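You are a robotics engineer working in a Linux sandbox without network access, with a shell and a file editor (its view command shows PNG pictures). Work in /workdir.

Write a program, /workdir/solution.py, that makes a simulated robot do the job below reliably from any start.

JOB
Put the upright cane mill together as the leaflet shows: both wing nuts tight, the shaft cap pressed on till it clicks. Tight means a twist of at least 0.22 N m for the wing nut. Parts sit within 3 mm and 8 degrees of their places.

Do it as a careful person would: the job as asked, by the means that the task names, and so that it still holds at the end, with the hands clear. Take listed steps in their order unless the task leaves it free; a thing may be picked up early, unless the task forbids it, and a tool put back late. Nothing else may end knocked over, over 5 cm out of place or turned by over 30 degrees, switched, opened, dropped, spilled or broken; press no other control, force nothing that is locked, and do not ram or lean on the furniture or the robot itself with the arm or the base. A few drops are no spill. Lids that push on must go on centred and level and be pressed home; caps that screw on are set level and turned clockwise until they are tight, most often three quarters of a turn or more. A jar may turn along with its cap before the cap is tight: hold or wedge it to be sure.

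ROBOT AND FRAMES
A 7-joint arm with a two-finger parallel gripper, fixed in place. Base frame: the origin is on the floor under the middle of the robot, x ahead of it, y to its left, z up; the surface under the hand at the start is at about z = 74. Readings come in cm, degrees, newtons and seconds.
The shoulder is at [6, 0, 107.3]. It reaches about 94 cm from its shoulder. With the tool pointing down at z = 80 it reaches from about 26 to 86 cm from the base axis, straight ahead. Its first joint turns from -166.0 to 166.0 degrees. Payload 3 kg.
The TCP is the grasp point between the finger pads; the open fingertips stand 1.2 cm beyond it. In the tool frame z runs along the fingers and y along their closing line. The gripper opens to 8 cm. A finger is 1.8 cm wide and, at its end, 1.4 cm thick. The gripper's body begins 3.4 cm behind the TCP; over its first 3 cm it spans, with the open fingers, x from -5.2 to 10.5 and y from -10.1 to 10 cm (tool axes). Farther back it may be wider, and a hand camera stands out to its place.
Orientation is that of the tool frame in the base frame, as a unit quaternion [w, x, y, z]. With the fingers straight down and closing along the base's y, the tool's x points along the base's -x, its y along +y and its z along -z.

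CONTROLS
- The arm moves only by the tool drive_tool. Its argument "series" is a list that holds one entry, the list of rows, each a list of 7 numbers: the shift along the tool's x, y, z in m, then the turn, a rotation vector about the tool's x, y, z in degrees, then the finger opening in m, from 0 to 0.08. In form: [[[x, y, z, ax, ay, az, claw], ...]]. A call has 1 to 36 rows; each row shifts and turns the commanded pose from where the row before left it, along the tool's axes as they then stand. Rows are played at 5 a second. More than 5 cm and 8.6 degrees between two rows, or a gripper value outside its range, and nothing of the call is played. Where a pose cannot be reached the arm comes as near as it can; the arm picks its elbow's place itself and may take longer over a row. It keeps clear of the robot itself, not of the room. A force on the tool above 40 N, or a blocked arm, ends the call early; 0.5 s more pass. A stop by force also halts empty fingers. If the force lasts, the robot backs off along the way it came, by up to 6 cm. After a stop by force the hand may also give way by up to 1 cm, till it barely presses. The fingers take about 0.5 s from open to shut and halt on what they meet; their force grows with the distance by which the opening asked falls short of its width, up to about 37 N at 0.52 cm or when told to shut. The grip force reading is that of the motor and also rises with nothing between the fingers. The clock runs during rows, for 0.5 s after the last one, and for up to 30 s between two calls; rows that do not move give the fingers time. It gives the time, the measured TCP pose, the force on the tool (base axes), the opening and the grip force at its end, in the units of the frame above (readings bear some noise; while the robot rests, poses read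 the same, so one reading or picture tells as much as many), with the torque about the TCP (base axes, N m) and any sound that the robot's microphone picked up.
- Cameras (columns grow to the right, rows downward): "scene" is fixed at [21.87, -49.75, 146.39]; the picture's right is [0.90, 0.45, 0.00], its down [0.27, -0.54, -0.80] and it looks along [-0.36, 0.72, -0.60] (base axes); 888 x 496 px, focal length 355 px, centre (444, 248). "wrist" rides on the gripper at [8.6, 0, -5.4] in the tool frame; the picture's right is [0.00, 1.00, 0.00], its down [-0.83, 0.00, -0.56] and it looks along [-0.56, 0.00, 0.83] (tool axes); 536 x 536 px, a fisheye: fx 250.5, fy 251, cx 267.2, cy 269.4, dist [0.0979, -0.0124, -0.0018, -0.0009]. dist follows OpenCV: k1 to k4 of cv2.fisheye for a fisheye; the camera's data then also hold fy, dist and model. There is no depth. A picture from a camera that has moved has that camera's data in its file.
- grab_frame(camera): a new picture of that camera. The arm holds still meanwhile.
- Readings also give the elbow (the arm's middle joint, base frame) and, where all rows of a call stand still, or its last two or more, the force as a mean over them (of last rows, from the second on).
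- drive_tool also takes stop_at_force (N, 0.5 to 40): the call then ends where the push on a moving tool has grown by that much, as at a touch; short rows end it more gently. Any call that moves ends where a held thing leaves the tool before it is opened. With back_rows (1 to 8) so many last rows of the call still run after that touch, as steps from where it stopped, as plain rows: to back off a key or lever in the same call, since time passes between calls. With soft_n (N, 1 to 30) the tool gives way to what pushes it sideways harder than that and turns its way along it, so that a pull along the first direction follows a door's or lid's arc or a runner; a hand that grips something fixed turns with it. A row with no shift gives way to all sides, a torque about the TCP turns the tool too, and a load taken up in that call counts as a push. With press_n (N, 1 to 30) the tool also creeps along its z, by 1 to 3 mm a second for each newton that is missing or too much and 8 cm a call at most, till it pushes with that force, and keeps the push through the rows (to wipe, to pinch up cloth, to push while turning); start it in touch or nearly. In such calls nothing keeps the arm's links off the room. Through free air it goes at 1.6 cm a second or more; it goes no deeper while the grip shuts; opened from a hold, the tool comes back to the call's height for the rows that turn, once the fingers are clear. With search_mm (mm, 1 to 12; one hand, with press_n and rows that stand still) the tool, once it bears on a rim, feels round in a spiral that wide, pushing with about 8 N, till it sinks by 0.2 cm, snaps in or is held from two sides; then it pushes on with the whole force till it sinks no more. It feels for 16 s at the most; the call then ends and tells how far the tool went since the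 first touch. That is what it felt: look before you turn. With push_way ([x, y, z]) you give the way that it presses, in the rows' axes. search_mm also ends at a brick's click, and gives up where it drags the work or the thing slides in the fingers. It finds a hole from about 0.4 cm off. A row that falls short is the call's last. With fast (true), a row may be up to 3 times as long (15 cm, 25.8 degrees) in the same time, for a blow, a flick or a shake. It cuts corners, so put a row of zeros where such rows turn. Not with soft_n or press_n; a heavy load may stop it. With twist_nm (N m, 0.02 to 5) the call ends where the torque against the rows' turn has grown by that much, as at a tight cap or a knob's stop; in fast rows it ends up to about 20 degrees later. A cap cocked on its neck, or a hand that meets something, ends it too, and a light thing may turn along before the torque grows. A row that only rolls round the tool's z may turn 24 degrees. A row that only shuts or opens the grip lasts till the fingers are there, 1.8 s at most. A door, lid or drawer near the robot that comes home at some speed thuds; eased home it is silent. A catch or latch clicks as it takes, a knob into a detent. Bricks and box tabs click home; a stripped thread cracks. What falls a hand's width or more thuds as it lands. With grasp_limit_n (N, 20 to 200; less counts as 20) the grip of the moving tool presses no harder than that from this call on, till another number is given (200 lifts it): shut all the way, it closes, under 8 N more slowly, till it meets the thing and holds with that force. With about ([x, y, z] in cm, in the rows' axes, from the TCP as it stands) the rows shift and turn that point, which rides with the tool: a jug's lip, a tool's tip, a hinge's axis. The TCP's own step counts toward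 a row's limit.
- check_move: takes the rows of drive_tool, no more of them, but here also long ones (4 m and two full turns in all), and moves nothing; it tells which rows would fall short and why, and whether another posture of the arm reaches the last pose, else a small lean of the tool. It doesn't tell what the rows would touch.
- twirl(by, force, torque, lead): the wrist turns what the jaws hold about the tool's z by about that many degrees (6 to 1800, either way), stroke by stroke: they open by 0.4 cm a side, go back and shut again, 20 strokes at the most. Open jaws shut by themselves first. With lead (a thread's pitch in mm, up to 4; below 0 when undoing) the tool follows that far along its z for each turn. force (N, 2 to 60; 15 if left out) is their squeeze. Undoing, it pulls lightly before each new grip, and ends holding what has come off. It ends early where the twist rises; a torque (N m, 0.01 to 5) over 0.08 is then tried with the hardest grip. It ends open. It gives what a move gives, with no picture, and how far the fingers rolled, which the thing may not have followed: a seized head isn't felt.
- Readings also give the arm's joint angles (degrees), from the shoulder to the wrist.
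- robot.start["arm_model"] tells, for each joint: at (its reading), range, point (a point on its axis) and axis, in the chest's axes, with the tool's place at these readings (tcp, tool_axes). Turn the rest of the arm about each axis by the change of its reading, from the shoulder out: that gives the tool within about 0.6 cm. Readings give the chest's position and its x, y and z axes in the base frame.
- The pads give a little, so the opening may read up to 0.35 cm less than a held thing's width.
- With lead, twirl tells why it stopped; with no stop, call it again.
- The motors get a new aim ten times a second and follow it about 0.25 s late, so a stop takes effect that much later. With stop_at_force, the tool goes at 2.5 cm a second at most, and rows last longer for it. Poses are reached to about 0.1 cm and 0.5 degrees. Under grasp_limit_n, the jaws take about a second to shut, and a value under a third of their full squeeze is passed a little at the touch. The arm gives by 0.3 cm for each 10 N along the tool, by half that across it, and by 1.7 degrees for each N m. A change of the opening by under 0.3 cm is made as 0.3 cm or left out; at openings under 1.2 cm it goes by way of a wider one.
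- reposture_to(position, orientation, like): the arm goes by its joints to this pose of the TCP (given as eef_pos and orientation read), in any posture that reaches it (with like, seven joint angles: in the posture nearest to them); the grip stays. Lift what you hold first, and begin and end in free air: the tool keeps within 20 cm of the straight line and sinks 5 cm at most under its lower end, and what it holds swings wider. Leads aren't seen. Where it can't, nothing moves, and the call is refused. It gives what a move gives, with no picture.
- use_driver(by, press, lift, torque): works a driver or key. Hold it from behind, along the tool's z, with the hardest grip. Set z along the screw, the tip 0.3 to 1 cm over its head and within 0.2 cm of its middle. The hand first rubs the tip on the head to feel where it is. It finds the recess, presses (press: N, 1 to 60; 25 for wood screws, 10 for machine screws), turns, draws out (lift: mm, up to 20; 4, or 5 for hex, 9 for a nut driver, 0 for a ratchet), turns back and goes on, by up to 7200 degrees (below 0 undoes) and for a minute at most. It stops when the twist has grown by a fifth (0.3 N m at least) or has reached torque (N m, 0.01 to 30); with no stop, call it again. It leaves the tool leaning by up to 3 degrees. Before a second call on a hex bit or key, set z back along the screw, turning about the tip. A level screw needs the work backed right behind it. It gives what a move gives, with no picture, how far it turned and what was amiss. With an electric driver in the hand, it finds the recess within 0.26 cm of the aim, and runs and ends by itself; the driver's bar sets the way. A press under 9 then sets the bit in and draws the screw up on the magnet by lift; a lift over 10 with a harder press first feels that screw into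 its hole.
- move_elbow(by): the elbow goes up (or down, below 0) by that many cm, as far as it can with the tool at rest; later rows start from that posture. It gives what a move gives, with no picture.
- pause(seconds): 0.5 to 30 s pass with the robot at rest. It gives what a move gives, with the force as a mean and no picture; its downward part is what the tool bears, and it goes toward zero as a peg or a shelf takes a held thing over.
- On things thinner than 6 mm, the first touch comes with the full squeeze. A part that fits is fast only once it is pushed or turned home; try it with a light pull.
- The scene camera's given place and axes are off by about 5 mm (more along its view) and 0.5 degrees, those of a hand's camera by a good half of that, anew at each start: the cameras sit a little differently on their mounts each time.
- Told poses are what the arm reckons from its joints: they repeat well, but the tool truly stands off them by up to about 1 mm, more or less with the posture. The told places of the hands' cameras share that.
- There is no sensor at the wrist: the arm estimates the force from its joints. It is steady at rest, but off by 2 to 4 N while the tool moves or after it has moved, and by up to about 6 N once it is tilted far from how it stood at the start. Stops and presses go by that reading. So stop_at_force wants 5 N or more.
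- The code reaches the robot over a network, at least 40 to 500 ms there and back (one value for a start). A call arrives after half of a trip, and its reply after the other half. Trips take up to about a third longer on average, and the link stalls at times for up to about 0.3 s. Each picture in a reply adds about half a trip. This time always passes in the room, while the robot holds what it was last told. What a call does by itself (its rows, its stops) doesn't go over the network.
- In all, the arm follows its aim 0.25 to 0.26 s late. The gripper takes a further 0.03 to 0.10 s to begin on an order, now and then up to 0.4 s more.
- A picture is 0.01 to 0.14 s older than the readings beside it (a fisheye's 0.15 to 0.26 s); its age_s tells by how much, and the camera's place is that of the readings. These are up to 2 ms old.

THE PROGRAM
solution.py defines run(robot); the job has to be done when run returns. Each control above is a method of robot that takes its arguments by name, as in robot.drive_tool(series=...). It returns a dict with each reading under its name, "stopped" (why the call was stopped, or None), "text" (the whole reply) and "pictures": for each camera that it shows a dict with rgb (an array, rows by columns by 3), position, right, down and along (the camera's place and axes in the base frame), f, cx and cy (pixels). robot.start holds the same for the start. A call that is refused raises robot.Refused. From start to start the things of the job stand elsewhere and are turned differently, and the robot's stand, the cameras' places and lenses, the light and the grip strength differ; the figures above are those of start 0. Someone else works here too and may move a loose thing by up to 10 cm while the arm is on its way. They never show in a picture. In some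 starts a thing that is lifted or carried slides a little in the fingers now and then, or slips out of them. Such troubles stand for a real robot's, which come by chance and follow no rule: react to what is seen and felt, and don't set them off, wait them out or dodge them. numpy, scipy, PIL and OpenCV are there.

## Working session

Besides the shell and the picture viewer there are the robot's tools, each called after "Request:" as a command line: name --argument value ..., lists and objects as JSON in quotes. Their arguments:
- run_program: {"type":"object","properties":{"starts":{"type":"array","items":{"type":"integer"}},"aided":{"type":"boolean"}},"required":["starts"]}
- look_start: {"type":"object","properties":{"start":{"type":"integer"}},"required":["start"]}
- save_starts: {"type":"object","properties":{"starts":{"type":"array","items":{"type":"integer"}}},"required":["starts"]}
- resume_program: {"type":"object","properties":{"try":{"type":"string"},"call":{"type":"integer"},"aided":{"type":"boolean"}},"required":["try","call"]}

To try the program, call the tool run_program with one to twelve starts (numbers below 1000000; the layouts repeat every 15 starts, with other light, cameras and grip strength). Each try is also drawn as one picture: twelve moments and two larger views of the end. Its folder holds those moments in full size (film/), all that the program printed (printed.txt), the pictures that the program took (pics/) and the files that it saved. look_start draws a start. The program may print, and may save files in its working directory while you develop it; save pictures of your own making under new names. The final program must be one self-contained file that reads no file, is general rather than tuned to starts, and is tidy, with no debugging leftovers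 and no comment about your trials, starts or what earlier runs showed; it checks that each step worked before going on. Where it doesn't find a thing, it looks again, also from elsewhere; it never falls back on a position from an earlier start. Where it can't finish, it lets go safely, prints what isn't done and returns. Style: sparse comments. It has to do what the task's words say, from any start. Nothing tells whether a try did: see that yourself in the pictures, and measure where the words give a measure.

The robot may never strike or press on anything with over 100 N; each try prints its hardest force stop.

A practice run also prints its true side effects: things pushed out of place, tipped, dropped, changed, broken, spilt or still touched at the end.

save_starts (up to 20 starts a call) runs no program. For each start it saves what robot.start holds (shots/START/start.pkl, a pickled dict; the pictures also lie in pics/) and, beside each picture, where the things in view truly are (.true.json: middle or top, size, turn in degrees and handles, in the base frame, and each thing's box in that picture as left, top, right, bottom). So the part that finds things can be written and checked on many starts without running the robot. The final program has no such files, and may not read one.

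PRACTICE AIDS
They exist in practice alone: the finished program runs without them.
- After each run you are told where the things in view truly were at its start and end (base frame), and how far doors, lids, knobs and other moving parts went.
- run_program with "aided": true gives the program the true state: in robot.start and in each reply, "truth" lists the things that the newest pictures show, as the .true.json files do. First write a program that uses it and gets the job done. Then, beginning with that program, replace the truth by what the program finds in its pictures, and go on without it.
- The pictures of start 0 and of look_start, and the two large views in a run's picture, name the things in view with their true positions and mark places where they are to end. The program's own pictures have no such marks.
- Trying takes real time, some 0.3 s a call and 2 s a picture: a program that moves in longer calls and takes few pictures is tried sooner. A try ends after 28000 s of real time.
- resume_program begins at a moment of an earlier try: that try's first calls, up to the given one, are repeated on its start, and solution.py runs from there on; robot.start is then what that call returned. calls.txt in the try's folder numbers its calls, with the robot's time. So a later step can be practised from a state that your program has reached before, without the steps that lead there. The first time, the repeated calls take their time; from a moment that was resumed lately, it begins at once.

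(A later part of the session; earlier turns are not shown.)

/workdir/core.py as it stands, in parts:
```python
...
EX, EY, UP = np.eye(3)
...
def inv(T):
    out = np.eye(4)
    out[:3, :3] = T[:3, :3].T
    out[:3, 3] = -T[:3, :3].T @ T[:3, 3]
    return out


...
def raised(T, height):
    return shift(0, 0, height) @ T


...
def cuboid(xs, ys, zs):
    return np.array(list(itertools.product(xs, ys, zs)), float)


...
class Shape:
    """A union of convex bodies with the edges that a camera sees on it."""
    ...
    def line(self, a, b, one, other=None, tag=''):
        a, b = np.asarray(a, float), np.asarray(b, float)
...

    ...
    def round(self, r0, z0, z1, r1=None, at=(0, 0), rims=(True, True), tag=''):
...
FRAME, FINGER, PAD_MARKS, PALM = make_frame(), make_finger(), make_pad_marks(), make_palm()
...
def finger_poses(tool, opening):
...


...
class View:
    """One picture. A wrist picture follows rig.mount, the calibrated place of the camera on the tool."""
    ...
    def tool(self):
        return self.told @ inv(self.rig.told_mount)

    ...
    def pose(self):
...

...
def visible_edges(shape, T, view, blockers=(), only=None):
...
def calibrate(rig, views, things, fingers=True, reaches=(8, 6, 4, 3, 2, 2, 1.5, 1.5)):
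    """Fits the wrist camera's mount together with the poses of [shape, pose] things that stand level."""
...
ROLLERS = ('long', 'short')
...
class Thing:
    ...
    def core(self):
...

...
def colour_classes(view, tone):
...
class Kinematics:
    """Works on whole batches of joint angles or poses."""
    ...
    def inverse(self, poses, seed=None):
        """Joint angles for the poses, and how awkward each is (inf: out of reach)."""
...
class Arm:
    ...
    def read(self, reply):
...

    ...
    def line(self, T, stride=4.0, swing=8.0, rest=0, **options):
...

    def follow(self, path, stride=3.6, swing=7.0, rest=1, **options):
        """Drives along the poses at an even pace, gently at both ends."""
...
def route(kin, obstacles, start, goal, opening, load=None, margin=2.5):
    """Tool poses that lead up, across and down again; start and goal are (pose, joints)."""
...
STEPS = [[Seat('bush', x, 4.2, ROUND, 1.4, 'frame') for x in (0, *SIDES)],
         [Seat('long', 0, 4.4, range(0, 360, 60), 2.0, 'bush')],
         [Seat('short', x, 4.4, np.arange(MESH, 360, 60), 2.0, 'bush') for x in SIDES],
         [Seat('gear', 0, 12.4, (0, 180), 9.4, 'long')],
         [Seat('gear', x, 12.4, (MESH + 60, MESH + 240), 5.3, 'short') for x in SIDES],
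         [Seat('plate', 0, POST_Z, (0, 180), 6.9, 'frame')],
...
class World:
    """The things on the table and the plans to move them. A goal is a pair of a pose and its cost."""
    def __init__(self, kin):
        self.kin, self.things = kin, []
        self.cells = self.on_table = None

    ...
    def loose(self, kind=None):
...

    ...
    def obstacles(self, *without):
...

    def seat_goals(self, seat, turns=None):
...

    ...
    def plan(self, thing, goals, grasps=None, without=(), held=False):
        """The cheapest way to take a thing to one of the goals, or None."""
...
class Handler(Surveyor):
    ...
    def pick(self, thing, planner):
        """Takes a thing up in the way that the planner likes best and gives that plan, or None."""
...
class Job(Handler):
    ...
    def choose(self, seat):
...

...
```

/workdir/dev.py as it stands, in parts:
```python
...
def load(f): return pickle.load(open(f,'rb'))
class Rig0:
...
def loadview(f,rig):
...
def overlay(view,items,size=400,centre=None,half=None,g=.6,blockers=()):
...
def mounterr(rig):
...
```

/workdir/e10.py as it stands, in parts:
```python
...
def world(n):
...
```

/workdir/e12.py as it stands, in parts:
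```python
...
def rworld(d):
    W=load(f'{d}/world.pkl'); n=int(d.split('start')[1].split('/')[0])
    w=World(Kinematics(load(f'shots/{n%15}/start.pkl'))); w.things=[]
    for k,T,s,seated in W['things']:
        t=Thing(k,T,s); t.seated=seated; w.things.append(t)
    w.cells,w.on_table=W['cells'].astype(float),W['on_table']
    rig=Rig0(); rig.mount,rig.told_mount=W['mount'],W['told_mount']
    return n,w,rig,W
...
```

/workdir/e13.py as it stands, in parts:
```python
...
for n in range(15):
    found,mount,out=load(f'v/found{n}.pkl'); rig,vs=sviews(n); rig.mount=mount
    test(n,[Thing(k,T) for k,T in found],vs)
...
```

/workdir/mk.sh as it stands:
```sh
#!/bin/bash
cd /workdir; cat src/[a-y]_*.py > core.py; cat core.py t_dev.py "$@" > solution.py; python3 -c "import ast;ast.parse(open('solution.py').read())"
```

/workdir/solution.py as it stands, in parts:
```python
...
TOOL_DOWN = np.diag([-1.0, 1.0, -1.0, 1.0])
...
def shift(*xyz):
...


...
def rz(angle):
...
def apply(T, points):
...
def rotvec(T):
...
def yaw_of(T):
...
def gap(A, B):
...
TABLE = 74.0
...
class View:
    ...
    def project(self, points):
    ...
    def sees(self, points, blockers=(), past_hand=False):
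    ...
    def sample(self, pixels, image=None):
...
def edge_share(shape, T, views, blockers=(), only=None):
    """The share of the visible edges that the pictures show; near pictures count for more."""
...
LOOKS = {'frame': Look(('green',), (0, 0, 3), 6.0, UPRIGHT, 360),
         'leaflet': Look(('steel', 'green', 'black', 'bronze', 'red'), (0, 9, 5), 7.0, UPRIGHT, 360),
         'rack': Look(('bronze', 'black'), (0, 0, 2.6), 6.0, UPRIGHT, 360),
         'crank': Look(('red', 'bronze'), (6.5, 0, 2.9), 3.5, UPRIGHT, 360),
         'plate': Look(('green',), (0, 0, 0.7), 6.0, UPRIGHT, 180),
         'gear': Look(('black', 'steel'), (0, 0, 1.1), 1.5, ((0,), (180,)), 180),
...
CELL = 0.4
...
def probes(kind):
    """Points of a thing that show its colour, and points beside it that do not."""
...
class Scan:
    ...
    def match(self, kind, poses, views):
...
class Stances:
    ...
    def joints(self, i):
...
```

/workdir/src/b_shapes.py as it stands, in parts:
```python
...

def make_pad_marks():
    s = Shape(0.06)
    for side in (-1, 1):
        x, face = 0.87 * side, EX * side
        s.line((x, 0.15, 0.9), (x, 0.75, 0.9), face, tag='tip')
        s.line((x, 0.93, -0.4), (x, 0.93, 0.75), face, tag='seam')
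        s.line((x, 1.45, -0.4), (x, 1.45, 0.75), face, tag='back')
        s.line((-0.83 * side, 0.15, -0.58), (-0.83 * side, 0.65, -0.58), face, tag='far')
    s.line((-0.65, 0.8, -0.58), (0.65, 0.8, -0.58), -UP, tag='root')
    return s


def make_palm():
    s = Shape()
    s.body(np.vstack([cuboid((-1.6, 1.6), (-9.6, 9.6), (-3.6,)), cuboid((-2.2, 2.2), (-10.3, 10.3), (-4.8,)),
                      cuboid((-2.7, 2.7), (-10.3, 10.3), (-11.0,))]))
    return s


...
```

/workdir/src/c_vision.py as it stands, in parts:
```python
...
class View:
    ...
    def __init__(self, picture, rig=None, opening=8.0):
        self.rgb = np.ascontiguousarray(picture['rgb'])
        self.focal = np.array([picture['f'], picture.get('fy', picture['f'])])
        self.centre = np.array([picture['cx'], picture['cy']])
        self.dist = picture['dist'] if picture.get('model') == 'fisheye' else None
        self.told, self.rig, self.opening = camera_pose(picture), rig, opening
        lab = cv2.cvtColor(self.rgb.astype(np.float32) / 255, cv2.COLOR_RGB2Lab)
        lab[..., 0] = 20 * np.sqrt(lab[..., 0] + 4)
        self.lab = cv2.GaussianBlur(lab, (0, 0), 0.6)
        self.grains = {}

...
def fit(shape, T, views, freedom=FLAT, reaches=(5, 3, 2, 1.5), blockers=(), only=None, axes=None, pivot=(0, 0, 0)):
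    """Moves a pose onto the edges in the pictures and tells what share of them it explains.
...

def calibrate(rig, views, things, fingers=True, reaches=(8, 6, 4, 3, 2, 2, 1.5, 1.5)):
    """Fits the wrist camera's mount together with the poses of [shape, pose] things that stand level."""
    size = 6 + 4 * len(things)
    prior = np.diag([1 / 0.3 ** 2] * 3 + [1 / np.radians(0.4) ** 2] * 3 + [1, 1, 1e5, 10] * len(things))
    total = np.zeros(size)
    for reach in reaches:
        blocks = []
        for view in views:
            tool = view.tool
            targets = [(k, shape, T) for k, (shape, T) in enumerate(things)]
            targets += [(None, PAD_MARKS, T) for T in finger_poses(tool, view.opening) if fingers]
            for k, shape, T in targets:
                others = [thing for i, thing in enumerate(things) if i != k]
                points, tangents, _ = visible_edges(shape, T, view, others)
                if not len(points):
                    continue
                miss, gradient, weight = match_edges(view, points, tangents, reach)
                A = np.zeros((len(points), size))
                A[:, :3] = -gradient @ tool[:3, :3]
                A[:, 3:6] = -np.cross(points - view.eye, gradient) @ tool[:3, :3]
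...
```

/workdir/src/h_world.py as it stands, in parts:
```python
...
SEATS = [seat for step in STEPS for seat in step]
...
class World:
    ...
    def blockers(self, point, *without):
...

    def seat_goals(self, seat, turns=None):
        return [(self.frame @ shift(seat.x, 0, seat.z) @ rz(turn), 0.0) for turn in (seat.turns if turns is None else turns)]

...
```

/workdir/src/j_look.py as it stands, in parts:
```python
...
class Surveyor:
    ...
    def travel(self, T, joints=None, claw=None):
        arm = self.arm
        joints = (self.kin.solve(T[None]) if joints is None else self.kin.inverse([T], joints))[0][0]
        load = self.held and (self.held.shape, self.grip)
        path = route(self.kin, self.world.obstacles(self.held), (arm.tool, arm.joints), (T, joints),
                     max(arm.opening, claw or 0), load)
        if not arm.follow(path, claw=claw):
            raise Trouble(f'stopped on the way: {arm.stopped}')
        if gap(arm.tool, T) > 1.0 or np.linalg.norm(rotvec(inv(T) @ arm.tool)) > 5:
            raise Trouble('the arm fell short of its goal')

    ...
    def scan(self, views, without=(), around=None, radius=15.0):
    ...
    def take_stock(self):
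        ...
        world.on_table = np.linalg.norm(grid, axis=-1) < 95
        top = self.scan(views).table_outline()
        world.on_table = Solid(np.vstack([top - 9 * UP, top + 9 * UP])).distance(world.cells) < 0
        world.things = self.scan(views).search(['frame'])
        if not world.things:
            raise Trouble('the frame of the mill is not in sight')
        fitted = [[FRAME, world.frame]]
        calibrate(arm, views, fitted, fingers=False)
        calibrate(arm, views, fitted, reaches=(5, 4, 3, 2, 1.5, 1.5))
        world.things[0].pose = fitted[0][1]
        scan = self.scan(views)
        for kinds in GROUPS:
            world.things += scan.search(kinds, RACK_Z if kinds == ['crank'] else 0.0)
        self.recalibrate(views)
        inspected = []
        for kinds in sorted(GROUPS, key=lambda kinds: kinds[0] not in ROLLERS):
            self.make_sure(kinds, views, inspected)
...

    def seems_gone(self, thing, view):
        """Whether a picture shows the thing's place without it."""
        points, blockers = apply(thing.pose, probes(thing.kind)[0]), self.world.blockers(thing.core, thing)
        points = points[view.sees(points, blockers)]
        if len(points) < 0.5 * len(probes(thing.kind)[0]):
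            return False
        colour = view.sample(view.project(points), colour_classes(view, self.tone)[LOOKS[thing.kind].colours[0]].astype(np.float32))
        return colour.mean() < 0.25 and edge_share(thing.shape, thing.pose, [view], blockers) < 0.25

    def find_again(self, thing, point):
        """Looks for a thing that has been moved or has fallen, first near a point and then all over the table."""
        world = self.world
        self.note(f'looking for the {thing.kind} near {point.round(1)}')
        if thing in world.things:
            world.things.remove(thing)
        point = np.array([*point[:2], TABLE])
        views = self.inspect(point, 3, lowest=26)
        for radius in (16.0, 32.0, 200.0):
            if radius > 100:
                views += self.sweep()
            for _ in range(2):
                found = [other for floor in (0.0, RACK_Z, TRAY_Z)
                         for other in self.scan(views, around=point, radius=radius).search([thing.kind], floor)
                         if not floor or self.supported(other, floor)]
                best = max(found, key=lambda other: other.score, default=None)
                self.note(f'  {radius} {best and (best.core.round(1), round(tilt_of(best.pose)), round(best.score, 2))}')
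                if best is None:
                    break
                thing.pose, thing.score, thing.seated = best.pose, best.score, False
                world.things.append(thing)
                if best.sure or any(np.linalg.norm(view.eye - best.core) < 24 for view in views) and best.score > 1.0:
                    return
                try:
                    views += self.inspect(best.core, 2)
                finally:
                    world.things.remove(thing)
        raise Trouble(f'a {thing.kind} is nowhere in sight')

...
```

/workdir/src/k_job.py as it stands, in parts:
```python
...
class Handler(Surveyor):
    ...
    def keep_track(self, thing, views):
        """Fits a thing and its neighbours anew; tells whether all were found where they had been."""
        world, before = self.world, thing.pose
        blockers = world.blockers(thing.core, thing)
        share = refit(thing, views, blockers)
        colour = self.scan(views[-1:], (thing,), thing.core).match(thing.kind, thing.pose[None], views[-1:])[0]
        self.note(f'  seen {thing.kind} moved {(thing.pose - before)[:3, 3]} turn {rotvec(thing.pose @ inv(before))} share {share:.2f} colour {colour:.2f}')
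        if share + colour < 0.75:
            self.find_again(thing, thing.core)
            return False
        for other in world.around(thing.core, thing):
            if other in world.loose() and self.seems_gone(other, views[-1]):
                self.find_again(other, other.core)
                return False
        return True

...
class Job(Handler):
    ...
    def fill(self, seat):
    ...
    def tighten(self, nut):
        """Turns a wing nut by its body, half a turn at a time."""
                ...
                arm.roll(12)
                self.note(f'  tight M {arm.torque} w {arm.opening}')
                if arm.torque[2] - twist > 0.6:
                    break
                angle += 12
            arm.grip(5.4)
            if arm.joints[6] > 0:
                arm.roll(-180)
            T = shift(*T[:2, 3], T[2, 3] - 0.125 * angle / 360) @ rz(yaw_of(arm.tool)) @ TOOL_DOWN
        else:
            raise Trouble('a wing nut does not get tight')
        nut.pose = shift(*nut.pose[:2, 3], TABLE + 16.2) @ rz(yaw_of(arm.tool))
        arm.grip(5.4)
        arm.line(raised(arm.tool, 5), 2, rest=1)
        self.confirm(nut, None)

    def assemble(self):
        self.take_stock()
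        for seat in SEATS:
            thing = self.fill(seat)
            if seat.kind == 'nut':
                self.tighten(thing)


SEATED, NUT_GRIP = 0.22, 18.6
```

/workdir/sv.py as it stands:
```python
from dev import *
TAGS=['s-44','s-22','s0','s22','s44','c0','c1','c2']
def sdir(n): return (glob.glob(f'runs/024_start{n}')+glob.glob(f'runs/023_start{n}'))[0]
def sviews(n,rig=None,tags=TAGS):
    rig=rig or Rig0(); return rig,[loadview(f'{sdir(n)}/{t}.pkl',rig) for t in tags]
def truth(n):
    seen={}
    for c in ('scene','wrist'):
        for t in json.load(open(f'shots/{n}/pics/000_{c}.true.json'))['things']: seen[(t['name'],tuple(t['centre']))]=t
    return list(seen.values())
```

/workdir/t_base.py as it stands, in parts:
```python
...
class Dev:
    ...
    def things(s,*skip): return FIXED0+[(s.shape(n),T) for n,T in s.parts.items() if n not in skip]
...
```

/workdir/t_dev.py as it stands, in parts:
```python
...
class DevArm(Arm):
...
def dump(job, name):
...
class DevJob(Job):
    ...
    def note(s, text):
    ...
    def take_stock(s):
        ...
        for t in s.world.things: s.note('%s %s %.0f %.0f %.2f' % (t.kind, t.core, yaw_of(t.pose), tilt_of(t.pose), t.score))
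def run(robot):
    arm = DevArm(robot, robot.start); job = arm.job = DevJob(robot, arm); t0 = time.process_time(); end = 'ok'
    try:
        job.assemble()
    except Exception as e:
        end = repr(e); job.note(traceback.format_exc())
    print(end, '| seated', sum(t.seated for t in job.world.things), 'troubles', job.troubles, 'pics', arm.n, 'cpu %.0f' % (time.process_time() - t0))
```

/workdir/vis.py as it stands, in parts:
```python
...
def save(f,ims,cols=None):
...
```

```bash
cd /workdir && cat > rv.py <<'EOF'
from sv import *
def rdir(run,start): return glob.glob(f'runs/{run:03d}_start{start}')[0]
class Shot:
    """A logged picture with the world as it then stood."""
    def __init__(s,d,n):
        s.p=p=load(f'{d}/v{n:03d}.pkl'); W=load(f'{d}/world.pkl') if glob.glob(f'{d}/world.pkl') else None
        s.rig=Rig0(); s.rig.mount,s.rig.told_mount=(W['mount'],W['told_mount']) if W else (p['mount'],p['told_mount'])
        s.view=View(p,s.rig,p['grip']); s.view.n=n
        s.kin=Kinematics(load('shots/0/start.pkl'))
        s.world=w=World(s.kin)
        if W: s.kin.__dict__.update(W['kin']); w.cells,w.on_table=W['cells'].astype(float),W['on_table']; s.tone=W['tone']
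        for k,T,sc,seated in p['things']:
            t=Thing(k,T,sc); t.seated=seated; w.things.append(t)
        s.held=p['held'] and w.things[p['held'][0]]; s.grip=p['held'] and p['held'][1]; s.joints=p['joints']
        if s.held: s.held.pose=s.view.tool@s.grip
    def job(s):
        j=Job.__new__(Job); j.world,j.kin,j.tone,j.held,j.grip=s.world,s.kin,s.tone,s.held or None,s.grip; j.note=print; return j
    def image(s,size=420,half=None,kinds=None,centre=None,g=.8):
        items=[(t.shape,t.pose) for t in s.world.things if kinds is None or t.kind in kinds]
        im=overlay(s.view,items,size,centre=((268,268) if half is None else (267,330)) if centre is None else centre,half=half or 268,g=g)
        cv2.putText(im,'v%d'%s.view.n,(4,16),0,.5,(255,255,0),1); return im
def sheet(d,ns,cols=3,**k): save('v/a.png',[Shot(d,n).image(**k) for n in ns],cols)
EOF
rm -f v/a.png; grep -n "confirm" runs/027_start20/log.txt | tail -1; python3 - <<'EOF'
from rv import *
d=rdir(27,20); 
n=int(open(d+'/log.txt').read().split('plate 0 from')[0].split('view ')[-1].split()[0])+1
s=Shot(d,n); c=colour_classes(s.view,s.tone)
print(s.view.rgb[330,267],s.view.rgb[330,200],s.tone)
s2=Shot(rdir(27,24),95); print(s2.joints)
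t=min(s2.world.loose('short'),key=lambda t:np.linalg.norm(t.core[:2]-[85.3,33.5])); m=s2.world.plan(t,s2.world.seat_goals(STEPS[2][1])); print(m.from_joints.round(),m.to_joints.round())
T=t.pose@m.grasp.tool
path=route(s2.kin,s2.world.obstacles(t),(raised(T,2.5),m.from_joints),(raised(m.goal,3.5)@m.grasp.tool,m.to_joints),2,(t.shape,inv(m.grasp.tool)))
print(np.array([P[:3,3] for P in path[::5]]).round().tolist(),len(path))
save('v/a.png',[s.image(),(c['green']*255).astype(np.uint8)[::1,::1][58:478,58:478]])
EOF
```

```text
109: 414   confirm [-0.06  0.04  0.  ] -0.0 0.47 dz -0.13 0.41 view 53
[17 38 21] [73 64 48] [ 0.067 -0.185]
[   7.6   73.7   33.7   44.8  -36.1   48.4 -177.7]
[  22.   70.    1.   46.    3.   44. -190.] [ 6. 40.  1. 87. 19. 64. 53.]
[[85.0, 33.0, 87.0], [85.0, 33.0, 102.0], [84.0, 31.0, 108.0], [83.0, 29.0, 107.0], [82.0, 26.0, 107.0], [81.0, 24.0, 107.0], [79.0, 21.0, 107.0], [78.0, 19.0, 107.0], [76.0, 17.0, 107.0], [74.0, 15.0, 107.0], [72.0, 14.0, 104.0]] 55
```

View /workdir/v/a.png

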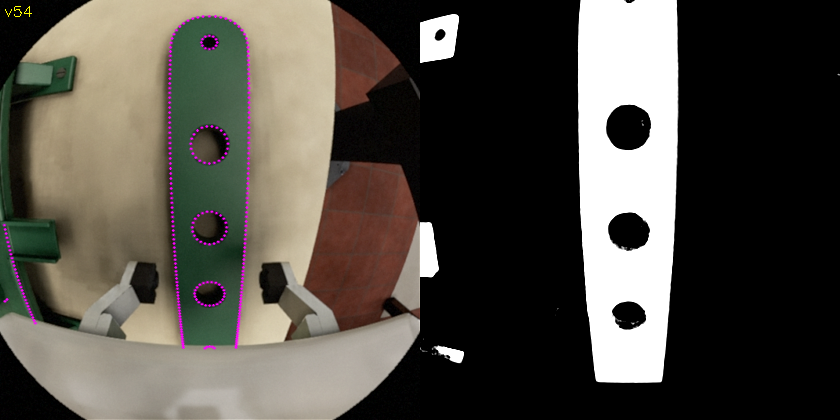

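```bash
cd /workdir && python3 - <<'EOF'
s=open('src/j_look.py').read()
old=s[s.index('    def seems_gone'):s.index('    def find_again')]
s=s.replace(old,'''    def colour_at(self, thing, view):
        """How much of the thing's colour a picture shows in its place, or None if that is hidden."""
        points = apply(thing.pose, probes(thing.kind)[0])
        seen = view.sees(points, self.world.blockers(thing.core, thing))
        if seen.mean() > 0.3:
            colour = colour_classes(view, self.tone)[LOOKS[thing.kind].colours[0]].astype(np.float32)
            return view.sample(view.project(points[seen]), colour).mean()

    def seems_gone(self, thing, view):
        colour = self.colour_at(thing, view)
        return colour is not None and colour < 0.25 and edge_share(
            thing.shape, thing.pose, [view], self.world.blockers(thing.core, thing)) < 0.25

''')
s=s.replace('''        if gap(arm.tool, T) > 1.0 or''','''        self.note(f'    travel {arm.joints.round()} for {joints.round()} off {gap(arm.tool, T):.2f} {np.linalg.norm(rotvec(inv(T) @ arm.tool)):.1f} {(arm.stopped or "")[:50]}')
        if gap(arm.tool, T) > 1.0 or''')
open('src/j_look.py','w').write(s)
s=open('src/k_job.py').read()
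s=s.replace('''        colour = self.scan(views[-1:], (thing,), thing.core).match(thing.kind, thing.pose[None], views[-1:])[0]
''','''        colour = self.colour_at(thing, views[-1]) or 0.0
''')
s=s.replace("@ rz(yaw_of(arm.tool)) @ TOOL_DOWN","@ rz(yaw_of(arm.tool) + 180) @ TOOL_DOWN")
s=s.replace('''        self.take_stock()
        for seat in SEATS:
            thing = self.fill(seat)
            if seat.kind == 'nut':
                self.tighten(thing)
''','''        for seat in SEATS:
            if not self.world.seated_in(seat):
                self.fill(seat)
            if seat.kind == 'nut' and self.world.seated_in(seat).pose[2, 3] > TABLE + 16.3:
                self.tighten(self.world.seated_in(seat))
''')
open('src/k_job.py','w').write(s)
s=open('src/h_world.py').read()
s=s.replace('''    def seat_goals(''','''    def seated_in(self, seat):
        place = self.frame @ shift(seat.x, 0, seat.z)
        return next((thing for thing in self.things if thing.seated and thing.kind == seat.kind and gap(thing.pose, place) < 1.5), None)

    def seat_goals(''')
open('src/h_world.py','w').write(s)
s=open('t_dev.py').read()
s=s[:s.index('def run(robot)')]+'''STATE = None
def restore(robot):
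    import base64, zlib
    S = pickle.loads(zlib.decompress(base64.b64decode(STATE)))
    arm = DevArm.__new__(DevArm); arm.robot = robot; arm.kin = Kinematics.__new__(Kinematics); arm.kin.__dict__.update(S['kin'])
    arm.read(robot.start); arm.claw = 0 if S['held'] else arm.opening; arm.mounts = []; arm.mount, arm.told_mount = S['mount'], S['told_mount']
    job = arm.job = DevJob(robot, arm); w = job.world; job.tone, job.bearing = S['tone'], S['bearing']
    grid = np.mgrid[18:98:CELL, -75:75:CELL, 0:1].transpose(1, 2, 3, 0)[:, :, 0]
    w.cells = apply(shift(*arm.kin.shoulder[:2], TABLE) @ rz(job.bearing), grid); w.on_table = S['on_table']
    for k, T, sc, seated in S['things']:
        t = Thing(k, T, sc); t.seated = seated; w.things.append(t)
    if S['last'] is not None: w.things[S['last']].seated = True
    if S['held']: job.held, job.grip, job.width = w.things[S['held'][0]], S['held'][1], arm.opening
    dump(job, 'world')
    return arm, job
def body(job):
    job.assemble()
def run(robot):
    t0 = time.process_time(); end = 'ok'
    if STATE: arm, job = restore(robot)
    else: arm = DevArm(robot, robot.start); job = arm.job = DevJob(robot, arm)
    try:
        if not STATE: job.take_stock()
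        body(job)
    except Exception as e:
        end = repr(e); job.note(traceback.format_exc()[-700:])
    print(end, '| seated', sum(t.seated for t in job.world.things), 'troubles', job.troubles, 'pics', arm.n, 'cpu %.0f' % (time.process_time() - t0))
'''
open('t_dev.py','w').write(s)
EOF
cat > res.py <<'EOF'
"""res.py run start view [extra.py]: builds solution.py to resume from that picture."""
import sys,pickle,base64,zlib,glob,subprocess,numpy as np
run,start,n=map(int,sys.argv[1:4]); d=glob.glob(f'runs/{run:03d}_start{start}')[0]
p=pickle.load(open(f'{d}/v{n:03d}.pkl','rb')); W=pickle.load(open(f'{d}/world.pkl','rb'))
S={k:W[k] for k in ('kin','mount','told_mount','tone','bearing','on_table')}; S['things']=p['things']; S['held']=p['held']; S['last']=None
F=np.linalg.inv(p['things'][0][1])
for i,(k,T,sc,seated) in enumerate(p['things']):
    L=F@T
    if i and not seated and abs(L[1,3])<.4 and abs(L[0,3])<12 and L[2,3]>4 and not p['held']: S['last']=i
open('/tmp/state.py','w').write("STATE = '%s'\n"%base64.b64encode(zlib.compress(pickle.dumps(S))).decode())
subprocess.run(['./mk.sh','/tmp/state.py',*sys.argv[4:]])
lines=[l.split() for l in open(f'{d}/calls.txt') if 'grab_frame' in l]
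total=len(glob.glob(f'{d}/v*.pkl'))
print('try',d.split('/')[1],'call',lines[n-1-total][0],'last',S['last'])
EOF
python3 res.py 27 24 93; head -3 runs/027_start24/calls.txt; grep -n "confirm" runs/027_start24/log.txt | tail -1
```

```text
try 027_start24 call 249 last None
1 3.1 s drive_tool
2 3.2 s grab_frame
3 5.9 s drive_tool
87: 602   confirm [0.08 0.   0.  ] -0.1 0.58 dz -0.04 0.49 view 93
```

```bash
cd /workdir && tail -n +21 runs/027_start24/log.txt | cut -c1-150 | sed -n '26,67p' | grep -v "close\|plan cost"; python3 - <<'EOF'
from rv import *
s=Shot(rdir(27,24),93)
for t in s.world.things:
    if t.kind in ROLLERS: print(t.kind,t.seated,(inv(s.world.frame)@t.pose)[:3,3])
EOF
```

```text
 457   seen bush moved [-0.52 -0.27  0.  ] turn [0. 0. 0.] share 0.62 colour 0.71
 463   grip 2.86 for 2.96 off [ 0.01 -0.08  0.07]
 470   in hand [ 0.05  0.12 -0.07] [-0.96 -0.3   1.58] 0.44/0.55 w 2.86 view 75
 470   aim [-0.11 -0.04] dz 0.01 share 0.27
 475   lowered [0.03 0.04 1.38] F [0.6 0.1 1.3] stopped in row 4: the force on the tool changed by as much a
 475   stuck view 76
 482    ! stopped in row 2: it sank and bears again, or is held from two sides; the commanded pose is now the measured one [] [71.79 24.23 81.03] [1.3
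 482   felt: the tool went since the first touch: [-0.38, -0.02, -1.44]
 483   lowered [ 0.02 -0.01 -0.05] F [ 1.4 -0.6 -0.2] 
 486   confirm [-0.02 -0.07 -0.  ] 0.0 0.60 dz -0.02 0.51 view 77
 486 bush 5.1 from [ 58.8 -21.1  75.3]
 498   seen bush moved [0.2  0.01 0.  ] turn [0. 0. 0.] share 0.59 colour 0.93
 503   grip 2.85 for 2.96 off [-0.03  0.04 -0.  ]
 510   in hand [ 0.07  0.11 -0.04] [-1.15 -0.44  0.95] 0.30/0.47 w 2.85 view 80
 510   aim [-0.05 -0.03] dz -0.03 share 0.36
 513   lowered [-0.    0.12 -0.  ] F [-2.6  3.   2.3] 
 516   confirm [-0.03  0.09  0.  ] 0.0 0.57 dz 0.08 0.37 view 81
 516 long 0 from [50.1 47.  78.9]
 521   seen long moved [0.08 0.14 0.  ] turn [0.   0.   2.33] share 0.56 colour 0.63
 529   grip 1.09 for 1.1 off [ 0.04 -0.07  0.03]
 537   in hand [ 0.03  0.08 -0.25] [-0.6   0.69  3.06] 0.40/0.47 w 1.09 view 84
 537   aim [0. 0.] dz 0.00 share 0.00
 543   lowered [ 0.04 -0.04  0.19] F [ 0.2 -2.7  1.7] 
 548   confirm [ 0.06 -0.11  0.  ] 1.3 0.49 dz 0.31 0.55 view 85
 548 short -5.1 from [60.9 30.  78.9]
 557   seen short moved [-0.64 -0.12  0.  ] turn [0.   0.   0.56] share 0.56 colour 0.43
 557 looking for the crank near [62.3 53.8 79.5]
 571   16.0 (array([62.3, 53.7, 79.5]), 0, np.float32(1.48))
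 577   seen short moved [-0.02  0.03  0.  ] turn [0.   0.   1.34] share 0.56 colour 0.41
 586   grip 1.58 for 1.55 off [-0.01  0.08 -0.05]
 592   in hand [ 0.08  0.1  -0.04] [-0.14  0.82  1.77] 0.45/0.49 w 1.58 view 92
 592   aim [-0.53 -0.07] dz 0.00 share 0.29
 599   lowered [ 0.11 -0.03 -0.03] F [ 0.3  0.  -1.9] stopped in row 6: the force on the tool changed by as much a
 602   confirm [0.08 0.   0.  ] -0.1 0.58 dz -0.04 0.49 view 93
long True [0.107 0.058 4.403]
short False [-14.357  13.192   0.203]
short False [-5.027 -0.531  4.4  ]
```

```bash
cd /workdir && head -45 runs/027_start24/log.txt | cut -c1-140; rm -f v/a.png; python3 - <<'EOF'
from rv import *
d=rdir(27,24); s=Shot(d,93); print(mounterr(s.rig))
for n in (8,9,12,20): p=load(f'{d}/v{n:03d}.pkl'); r=Rig0(); r.mount,r.told_mount=p['mount'],p['told_mount']; print(n,mounterr(r))
sheet(d,[3,75,93])
EOF
```

```text
 252 frame [72.13 19.08 76.98] -90 0 0.90
 252 leaflet [104.64  20.28  79.  ] -92 0 1.07
 252 rack [68.54 54.03 76.6 ] -74 0 1.56
 252 crank [62.28 53.8  79.5 ] -74 0 1.50
 252 plate [51.06 19.43 74.71] -87 0 1.54
 252 gear [71.47 -6.99 75.1 ] -170 0 1.36
 252 gear [ 57.86 -13.23  75.1 ] 59 0 1.30
 252 gear [80.92 -9.77 75.1 ] -74 0 1.12
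 252 bush [50.15 -8.3  75.34] 69 0 1.69
 252 bush [64.59 -5.59 75.34] -52 0 1.67
 252 bush [70.78  0.86 75.34] -13 0 1.66
 252 bush [ 71.83 -15.34  75.34] 50 0 1.65
 252 bush [ 58.76 -21.13  75.34] 79 0 1.61
 252 bush [79.58 22.89 75.34] 92 0 1.49
 252 cap [58.01 16.61 74.97] 78 0 1.06
 252 long [50.09 47.   78.9 ] -22 0 0.98
 252 short [85.26 33.46 79.18] -58 0 0.85
 252 short [60.87 29.97 78.9 ] 63 0 0.85
 252 nut [ 87.69 -20.    74.7 ] -99 117 1.26
 252 bush 0 from [64.6 -5.6 75.3]
 280   seen bush moved [-0.13  0.03  0.  ] turn [0. 0. 0.] share 0.55 colour 0.72
 284   seen bush moved [0.12 0.08 0.  ] turn [0. 0. 0.] share 0.38 colour 0.67
 284 looking for the cap near [58.  16.6 75. ]
 299   16.0 (array([57.9, 16.6, 75. ]), 0, np.float32(1.02))
 308   16.0 (array([57.9, 16.6, 75. ]), 0, np.float32(0.94))
 319   32.0 (array([57.8, 16.6, 75. ]), 0, np.float32(0.93))
 329   32.0 (array([57.9, 16.6, 74.9]), 180, np.float32(0.92))
 363   200.0 (array([58. , 16.5, 75. ]), 0, np.float32(0.97))
 379   200.0 (array([43.9,  4.3, 75. ]), 0, np.float32(0.99))
 393 TROUBLE a cap is nowhere in sight | None
 395 bush 0 from [64.6 -5.5 75.3]
 406   seen bush moved [0.06 0.02 0.  ] turn [0. 0. 0.] share 0.56 colour 0.71
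 410   seen bush moved [-0.04 -0.01  0.  ] turn [0. 0. 0.] share 0.41 colour 0.72
 410   plan cost 0.9 tilt 0>0 [  -5.   36.    0.  117.   -0.   27. -118.]
 413   close [-0.1  -0.07  0.  ] [0. 0. 0.] 0.41
 417   grip 2.83 for 2.96 off [-0.02 -0.02  0.05]
 428   in hand [-0.17  0.09  0.1 ] [-1.48 -1.9   0.95] 0.34/0.42 w 2.83 view 70
 428   aim [ 0.05 -0.16] dz 0.04 share 0.44
 433   lowered [-0.07 -0.    1.2 ] F [0.5 0.6 0.2] stopped in row 3: the force on the tool changed by as much a
 433   stuck view 71
 439    ! stopped in row 2: it sank and bears again, or is held from two sides; the commanded pose is now the measured one [] [72.18 18.7  8
 439   felt: the tool went since the first touch: [0.21, -0.29, -1.34]
 440   lowered [ 0.01 -0.01 -0.13] F [ 1.1 -0.7  1.3] 
 442   confirm [-0.04  0.09 -0.  ] 0.0 0.37 dz -0.19 0.48 view 72
 442 bush -5.1 from [ 71.8 -15.3  75.3]
[-0.842  0.079  0.369 -0.222  0.14  -0.179]
8 [-0.933  0.144  0.284 -0.251  0.084 -0.303]
9 [-0.933  0.144  0.284 -0.251  0.084 -0.303]
12 [-0.933  0.144  0.284 -0.251  0.084 -0.303]
20 [-0.933  0.144  0.284 -0.251  0.084 -0.303]
```

View /workdir/v/a.png

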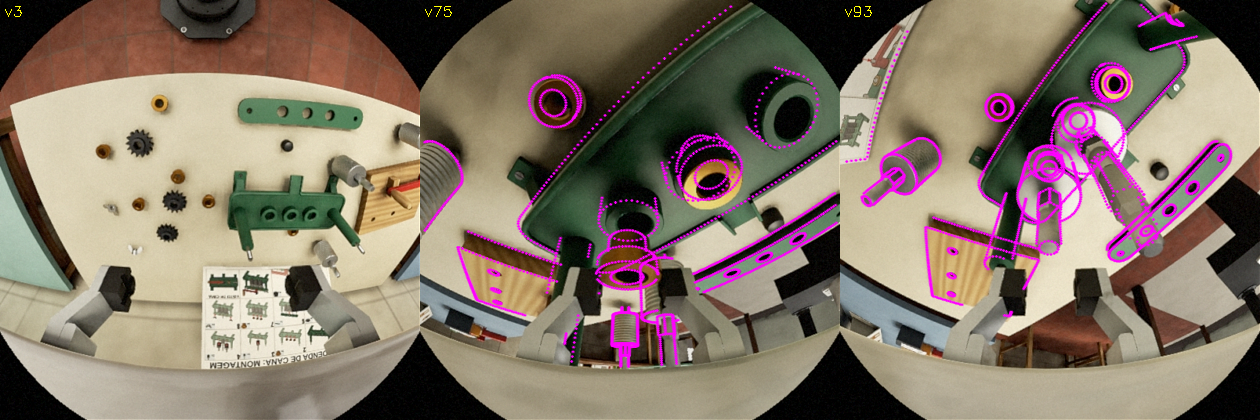

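```bash
cd /workdir && cat > e17.py <<'EOF'
from rv import *
import time
d=rdir(27,24); s=Shot(d,60); rig=s.rig
vs=[loadview(f'{d}/v{n:03d}.pkl',rig) for n in range(1,8)]
print(vs[0].focal,vs[0].centre,vs[0].dist,rig.told_mount[:3,3],rotvec(rig.told_mount))
def pads(v): return np.mean([edge_share(PAD_MARKS,T,[v]) for T in finger_poses(v.tool,v.opening)])
for off in ([0,0,0],[.4,0,0],[-.4,0,0],[0,.4,0],[0,-.4,0],[0,0,.4],[0,0,-.4]):
    rig.mount=shift(off)@rig.told_mount; th=[[FRAME,s.world.frame]]
    a=calibrate(rig,vs,th,False); e=mounterr(rig).round(2); b=calibrate(rig,vs,th,True,(5,4,3,2,1.5,1.5))
    print(off,e,'%.2f'%a,mounterr(rig).round(2),'%.2f pads %.2f'%(b,pads(vs[0])),th[0][1][:2,3].round(2))
ims=[]
for m in (rig.told_mount,rig.mount):
    rig.mount=m; v=vs[2]
    for T in finger_poses(v.tool,8):
        px=v.project(visible_edges(PAD_MARKS,T,v)[0]); ims.append(overlay(v,[(PAD_MARKS,T)],300,centre=px.mean(0),half=45,g=.5))
ims.append(overlay(vs[3],[(FRAME,th[0][1])],600,g=.6)[::2,::2])
save('v/a.png',ims,5)
EOF
rm -f v/a.png; python3 e17.py
```

```text
[250.5 251. ] [267.2 269.4] [ 0.098 -0.012 -0.002 -0.001] [ 8.638 -0.011 -5.414] [-26.796 -26.774  86.924]
[0, 0, 0] [-0.6   0.13  0.31 -0.26 -0.23 -0.29] 0.60 [-0.59 -0.07  0.55 -0.21 -0.18 -0.09] 0.59 pads 0.77 [71.95 18.82]
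[0.4, 0, 0] [-0.09  0.41  0.22 -0.06 -0.3  -0.08] 0.44 [-0.19  0.12  0.4  -0.32 -0.49 -0.34] 0.55 pads 0.53 [71.72 19.08]
[-0.4, 0, 0] [-0.61  0.14  0.3  -0.26 -0.22 -0.29] 0.60 [-0.94  0.15  0.3  -0.23  0.07 -0.28] 0.50 pads 0.27 [72.15 19.17]
[0, 0.4, 0] [-0.6   0.16  0.31 -0.25 -0.23 -0.3 ] 0.60 [-0.74  0.26  0.23 -0.23 -0.14 -0.36] 0.50 pads 0.21 [72.08 19.28]
[0, -0.4, 0] [-0.6   0.1   0.31 -0.27 -0.23 -0.26] 0.60 [-0.59 -0.07  0.54 -0.21 -0.18 -0.09] 0.59 pads 0.77 [71.95 18.83]
[0, 0, 0.4] [-0.59  0.13  0.31 -0.26 -0.24 -0.29] 0.60 [-0.59 -0.07  0.55 -0.21 -0.18 -0.09] 0.59 pads 0.77 [71.95 18.83]
[0, 0, -0.4] [-0.61  0.14  0.3  -0.26 -0.23 -0.29] 0.60 [-0.94  0.15  0.3  -0.23  0.06 -0.28] 0.50 pads 0.27 [72.15 19.17]
```

View /workdir/v/a.png

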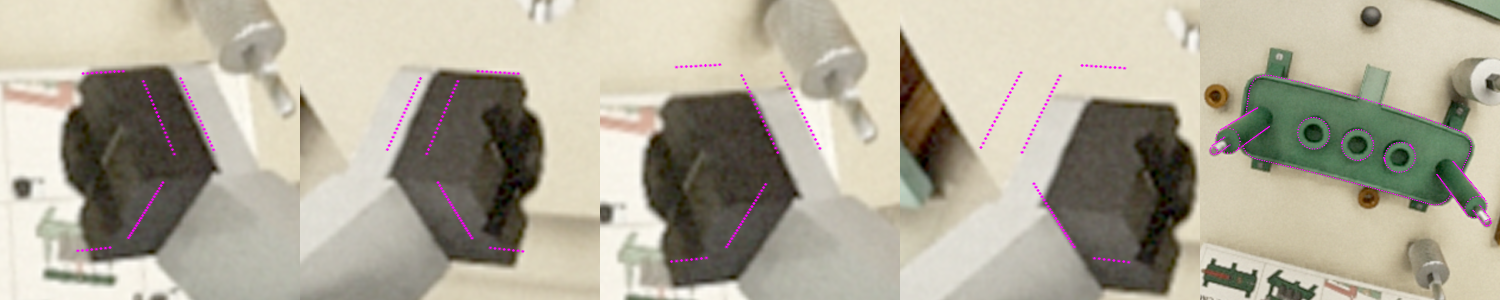

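```bash
cd /workdir && python3 - <<'EOF'
s=open('src/b_shapes.py').read()
old=s[s.index('def make_pad_marks'):s.index('def make_palm')]
s=s.replace(old,'''def make_pad_marks():
    """The edges of the two pads with the fingers wide open."""
    s = Shape(0.06)
    for flip in (1, -1):
        for a, b, face in (((0.87, 0.15, 0.9), (0.87, 0.75, 0.9), EX), ((0.87, 0.93, -0.4), (0.87, 0.93, 0.75), EX),
                           ((0.87, 1.45, -0.4), (0.87, 1.45, 0.75), EX), ((-0.83, 0.15, -0.58), (-0.83, 0.65, -0.58), EX),
                           ((-0.65, 0.8, -0.58), (0.65, 0.8, -0.58), -UP)):
            s.line(*(np.array([a, b]) + 4 * EY) * [1, flip, 1], face)
    return s


''')
open('src/b_shapes.py','w').write(s)
s=open('src/c_vision.py').read()
s=s.replace("            targets += [(None, PAD_MARKS, T) for T in finger_poses(tool, view.opening) if fingers]\n","            targets += [(None, PAD_MARKS, tool)] * (fingers and view.opening > 7.9)\n")
s=s.replace("        self.rgb = np.ascontiguousarray(picture['rgb'])\n","        self.picture, self.rgb = picture, np.ascontiguousarray(picture['rgb'])\n")
s=s.replace('''def calibrate(''','''def find_pads(rig, views):
    """Shifts the camera's mount so that the finger pads lie where the mean of the pictures shows them."""
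    mean = View({**views[0].picture, 'rgb': np.mean([view.rgb for view in views], 0).astype(np.uint8)}, rig)
    tries = [fit(PAD_MARKS, mean.tool @ shift(offset), [mean], (1, 1, 1, 0, 0, 0), (3, 2, 1.5))
             for offset in cuboid(*[(-0.5, -0.25, 0, 0.25, 0.5)] * 3)]
    pads = max(tries, key=lambda found: found[1] - 0.1 * gap(found[0], mean.tool))[0]
    rig.mount = inv(pads) @ mean.tool @ rig.mount


def calibrate(''')
open('src/c_vision.py','w').write(s)
s=open('src/j_look.py').read()
s=s.replace('''        calibrate(arm, views, fitted, reaches=(5, 4, 3, 2, 1.5, 1.5))''','''        find_pads(arm, views)
        calibrate(arm, views, fitted, reaches=(4, 3, 2, 1.5, 1.5))''')
open('src/j_look.py','w').write(s)
EOF
./mk.sh; cat > e17.py <<'EOF'
from e12 import *
import time
def go(tag,rig,vs,F):
    t0=time.time(); rig.mount=rig.told_mount.copy(); th=[[FRAME,F]]
    a=calibrate(rig,vs,th,False); e=mounterr(rig).round(2); find_pads(rig,vs); e2=mounterr(rig).round(2); b=calibrate(rig,vs,th,True,(4,3,2,1.5,1.5))
    print(tag,e[:3],e2[:3],mounterr(rig).round(2),'%.2f %.2f pads %.2f %.1fs'%(a,b,edge_share(PAD_MARKS,vs[0].tool,vs[:1]),time.time()-t0))
for d in sorted(glob.glob('runs/02[5-7]*')):
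    n,w,rig,W=rworld(d); go(n,rig,[loadview(f'{d}/v{k:03d}.pkl',rig) for k in range(1,8)],w.frame)
for n in (0,1,4,5,6,9,11,12):
    rig,vs=sviews(n); go(n,rig,vs,load(f'v/found{n}.pkl')[0][0][1])
EOF
python3 e17.py
```

```text
13 [ 0.23  0.43 -0.91] [ 0.32  0.24 -0.74] [ 0.3   0.27 -0.77  0.11  0.03  0.  ] 0.61 0.65 pads 0.85 0.8s
3 [ 0.19  0.2  -0.38] [ 0.32  0.15 -0.16] [ 0.3   0.18 -0.19  0.2   0.31  0.04] 0.46 0.52 pads 0.73 0.8s
10 [-0.09 -0.4  -0.67] [-0.1  -0.32 -0.4 ] [-0.13 -0.3  -0.45  0.2   0.18  0.09] 0.46 0.51 pads 0.79 0.8s
14 [-0.34  0.03 -0.06] [-0.15 -0.14  0.2 ] [-0.14 -0.1   0.2  -0.11  0.36  0.24] 0.45 0.53 pads 0.83 0.8s
2 [-0.21  0.17  0.43] [-0.15 -0.02  0.56] [-0.15  0.01  0.56 -0.07 -0.26 -0.21] 0.61 0.65 pads 0.84 0.8s
7 [ 0.19  0.11 -0.48] [ 0.19  0.09 -0.3 ] [ 0.17  0.1  -0.35  0.24  0.19  0.36] 0.58 0.63 pads 0.88 0.8s
8 [-0.4  -0.25  0.29] [-0.35 -0.31  0.32] [-0.35 -0.3   0.32 -0.09 -0.09  0.04] 0.55 0.63 pads 0.86 0.8s
15 [ 0.25  0.15 -0.22] [ 0.21  0.01 -0.15] [ 0.21  0.03 -0.17  0.04  0.15 -0.04] 0.63 0.68 pads 0.86 0.8s
20 [ 0.18  0.28 -0.5 ] [ 0.21  0.05 -0.45] [ 0.21  0.07 -0.46  0.15 -0.12  0.06] 0.52 0.60 pads 0.86 0.8s
24 [-0.6   0.13  0.31] [-0.6  -0.11  0.56] [-0.59 -0.07  0.55 -0.21 -0.18 -0.09] 0.60 0.59 pads 0.77 0.8s
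26 [ 0.52  0.09 -0.31] [ 0.54  0.07 -0.22] [ 0.55  0.07 -0.23  0.21 -0.17  0.12] 0.67 0.70 pads 0.78 0.8s
0 [ 0.02 -0.12 -0.11] [ 0.01 -0.16 -0.06] [ 0.02 -0.18 -0.06  0.1  -0.15 -0.16] 0.59 0.65 pads 0.91 0.9s
1 [ 0.01  0.28 -0.21] [-0.02  0.21 -0.18] [-0.03  0.2  -0.18 -0.04 -0.18 -0.05] 0.63 0.68 pads 0.89 0.8s
4 [ 0.28  0.13 -0.87] [ 0.28  0.1  -0.75] [ 0.3   0.09 -0.75 -0.22  0.13 -0.13] 0.61 0.66 pads 0.91 0.9s
5 [ 0.18  0.32 -0.12] [ 0.16  0.22 -0.06] [ 0.17  0.19 -0.07 -0.18 -0.28 -0.12] 0.56 0.62 pads 0.88 0.9s
6 [-0.08  0.1  -0.07] [-0.1   0.08  0.03] [-0.09  0.07  0.03 -0.43 -0.24 -0.25] 0.55 0.62 pads 0.91 0.8s
9 [-0.04  0.04 -0.19] [-0.1  -0.02 -0.12] [-0.1  -0.04 -0.13  0.27 -0.21 -0.32] 0.54 0.60 pads 0.88 0.8s
11 [ 0.09  0.05 -0.24] [ 0.08  0.04 -0.15] [ 0.09  0.03 -0.16  0.01  0.04  0.07] 0.61 0.66 pads 0.90 0.8s
12 [ 0.08  0.18 -0.31] [ 0.02  0.15 -0.23] [ 0.01  0.15 -0.25 -0.08 -0.14 -0.17] 0.63 0.67 pads 0.87 0.8s
```

```bash
cd /workdir && sed -i 's/abs(L\[1,3\])<.4/abs(L[1,3])<1/' res.py && cat > /tmp/x.py <<'EOF'
def body(job):
    arm=job.arm; w=job.world; seat=STEPS[2][1]; thing=job.choose(seat)
    move=job.pick(thing,lambda: w.plan(thing,w.seat_goals(seat)))
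    T=raised(move.goal,3.5)@inv(job.grip); joints=job.kin.inverse([T],move.to_joints)[0][0]
    path=route(job.kin,w.obstacles(thing),(arm.tool,arm.joints),(T,joints),2,(thing.shape,job.grip))
    job.note(f'{arm.joints} -> {joints}')
    for k in range(0,len(path)-1,4):
        arm.follow(path[k:k+5],rest=0); P=path[min(k+4,len(path)-1)]
        job.note(f'{k} {arm.joints.round()} {gap(arm.tool,P):.2f} {np.linalg.norm(rotvec(inv(P)@arm.tool)):.1f} '+' | '.join(arm.text.split('\n')[11:])[:200])
EOF
python3 res.py 27 24 93 /tmp/x.py
```

```text
try 027_start24 call 249 last 15
```

Request:
resume_program --try "027_start24" --call 249

```text
start 24: the program ran to its end; ended at 643 s after 23 calls; force stops 0; side effects: yd roller1 is still touched; picture: runs/028_start24/film.png
truly, at the start (base frame, cm): bronze bush middle [64.8, -5.7, 75.1], turned -107.0 degrees; bronze bush middle [70.9, 0.8, 75.1], turned -43.0 degrees; bronze bush middle [50.2, -8.2, 75.1], turned 5.0 degrees; bronze bush middle [58.7, -21.1, 75.1], turned 86.0 degrees; bronze bush middle [71.7, -15.4, 75.1], turned 75.0 degrees; bronze bush middle [79.5, 22.9, 75.1], turned -125.0 degrees; short roller middle [85.5, 33.7, 80.5], turned -56.0 degrees; black gear middle [57.8, -13.2, 75.1], turned 59.0 degrees; long drive roller middle [50.2, 47.0, 82.6], turned -138.0 degrees; black gear middle [71.6, -7.1, 75.1], turned 10.0 degrees; short roller middle [60.7, 29.9, 80.5], turned 2.0 degrees; black gear middle [81.1, -9.8, 75.1], turned -74.0 degrees; green bridge plate middle [50.9, 19.4, 74.7], turned -87.0 degrees; red crank middle [62.6, 52.8, 81.4], turned -74.0 degrees; wing nut middle [73.8, -23.5, 74.7], turned 46.0 degrees; wing nut middle [87.5, -20.0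, 74.7], turned -100.0 degrees
truly, at the end (base frame, cm): bronze bush middle [70.9, 0.8, 75.1], turned -43.0 degrees; bronze bush middle [50.2, -8.2, 75.1], turned 5.0 degrees; bronze bush middle [72.0, 13.9, 79.3], turned 158.0 degrees; bronze bush middle [79.5, 22.9, 75.1], turned -125.0 degrees; short roller middle [72.3, 13.9, 90.5], turned 33.0 degrees; black gear middle [57.8, -13.2, 75.1], turned 59.0 degrees; long drive roller middle [72.0, 19.1, 87.0], turned 93.0 degrees; black gear middle [71.6, -7.1, 75.1], turned 10.0 degrees; short roller middle [71.9, 24.1, 84.9], turned -24.0 degrees; black gear middle [81.1, -9.8, 75.1], turned -74.0 degrees; green bridge plate middle [50.9, 19.4, 74.7], turned -87.0 degrees; red crank middle [62.6, 52.8, 81.4], turned -74.0 degrees; wing nut middle [73.8, -23.5, 74.7], turned 46.0 degrees; wing nut middle [87.5, -20.0, 74.7], turned -100.0 degrees; black shaft cap middle [57.9, 16.6, 75.0], turned -157.0 degrees; leaflet middle [104.7, 20.1, 87.3], turned -92.0 degrees
ok | seated 5 troubles 0 pics 2 cpu 3
```

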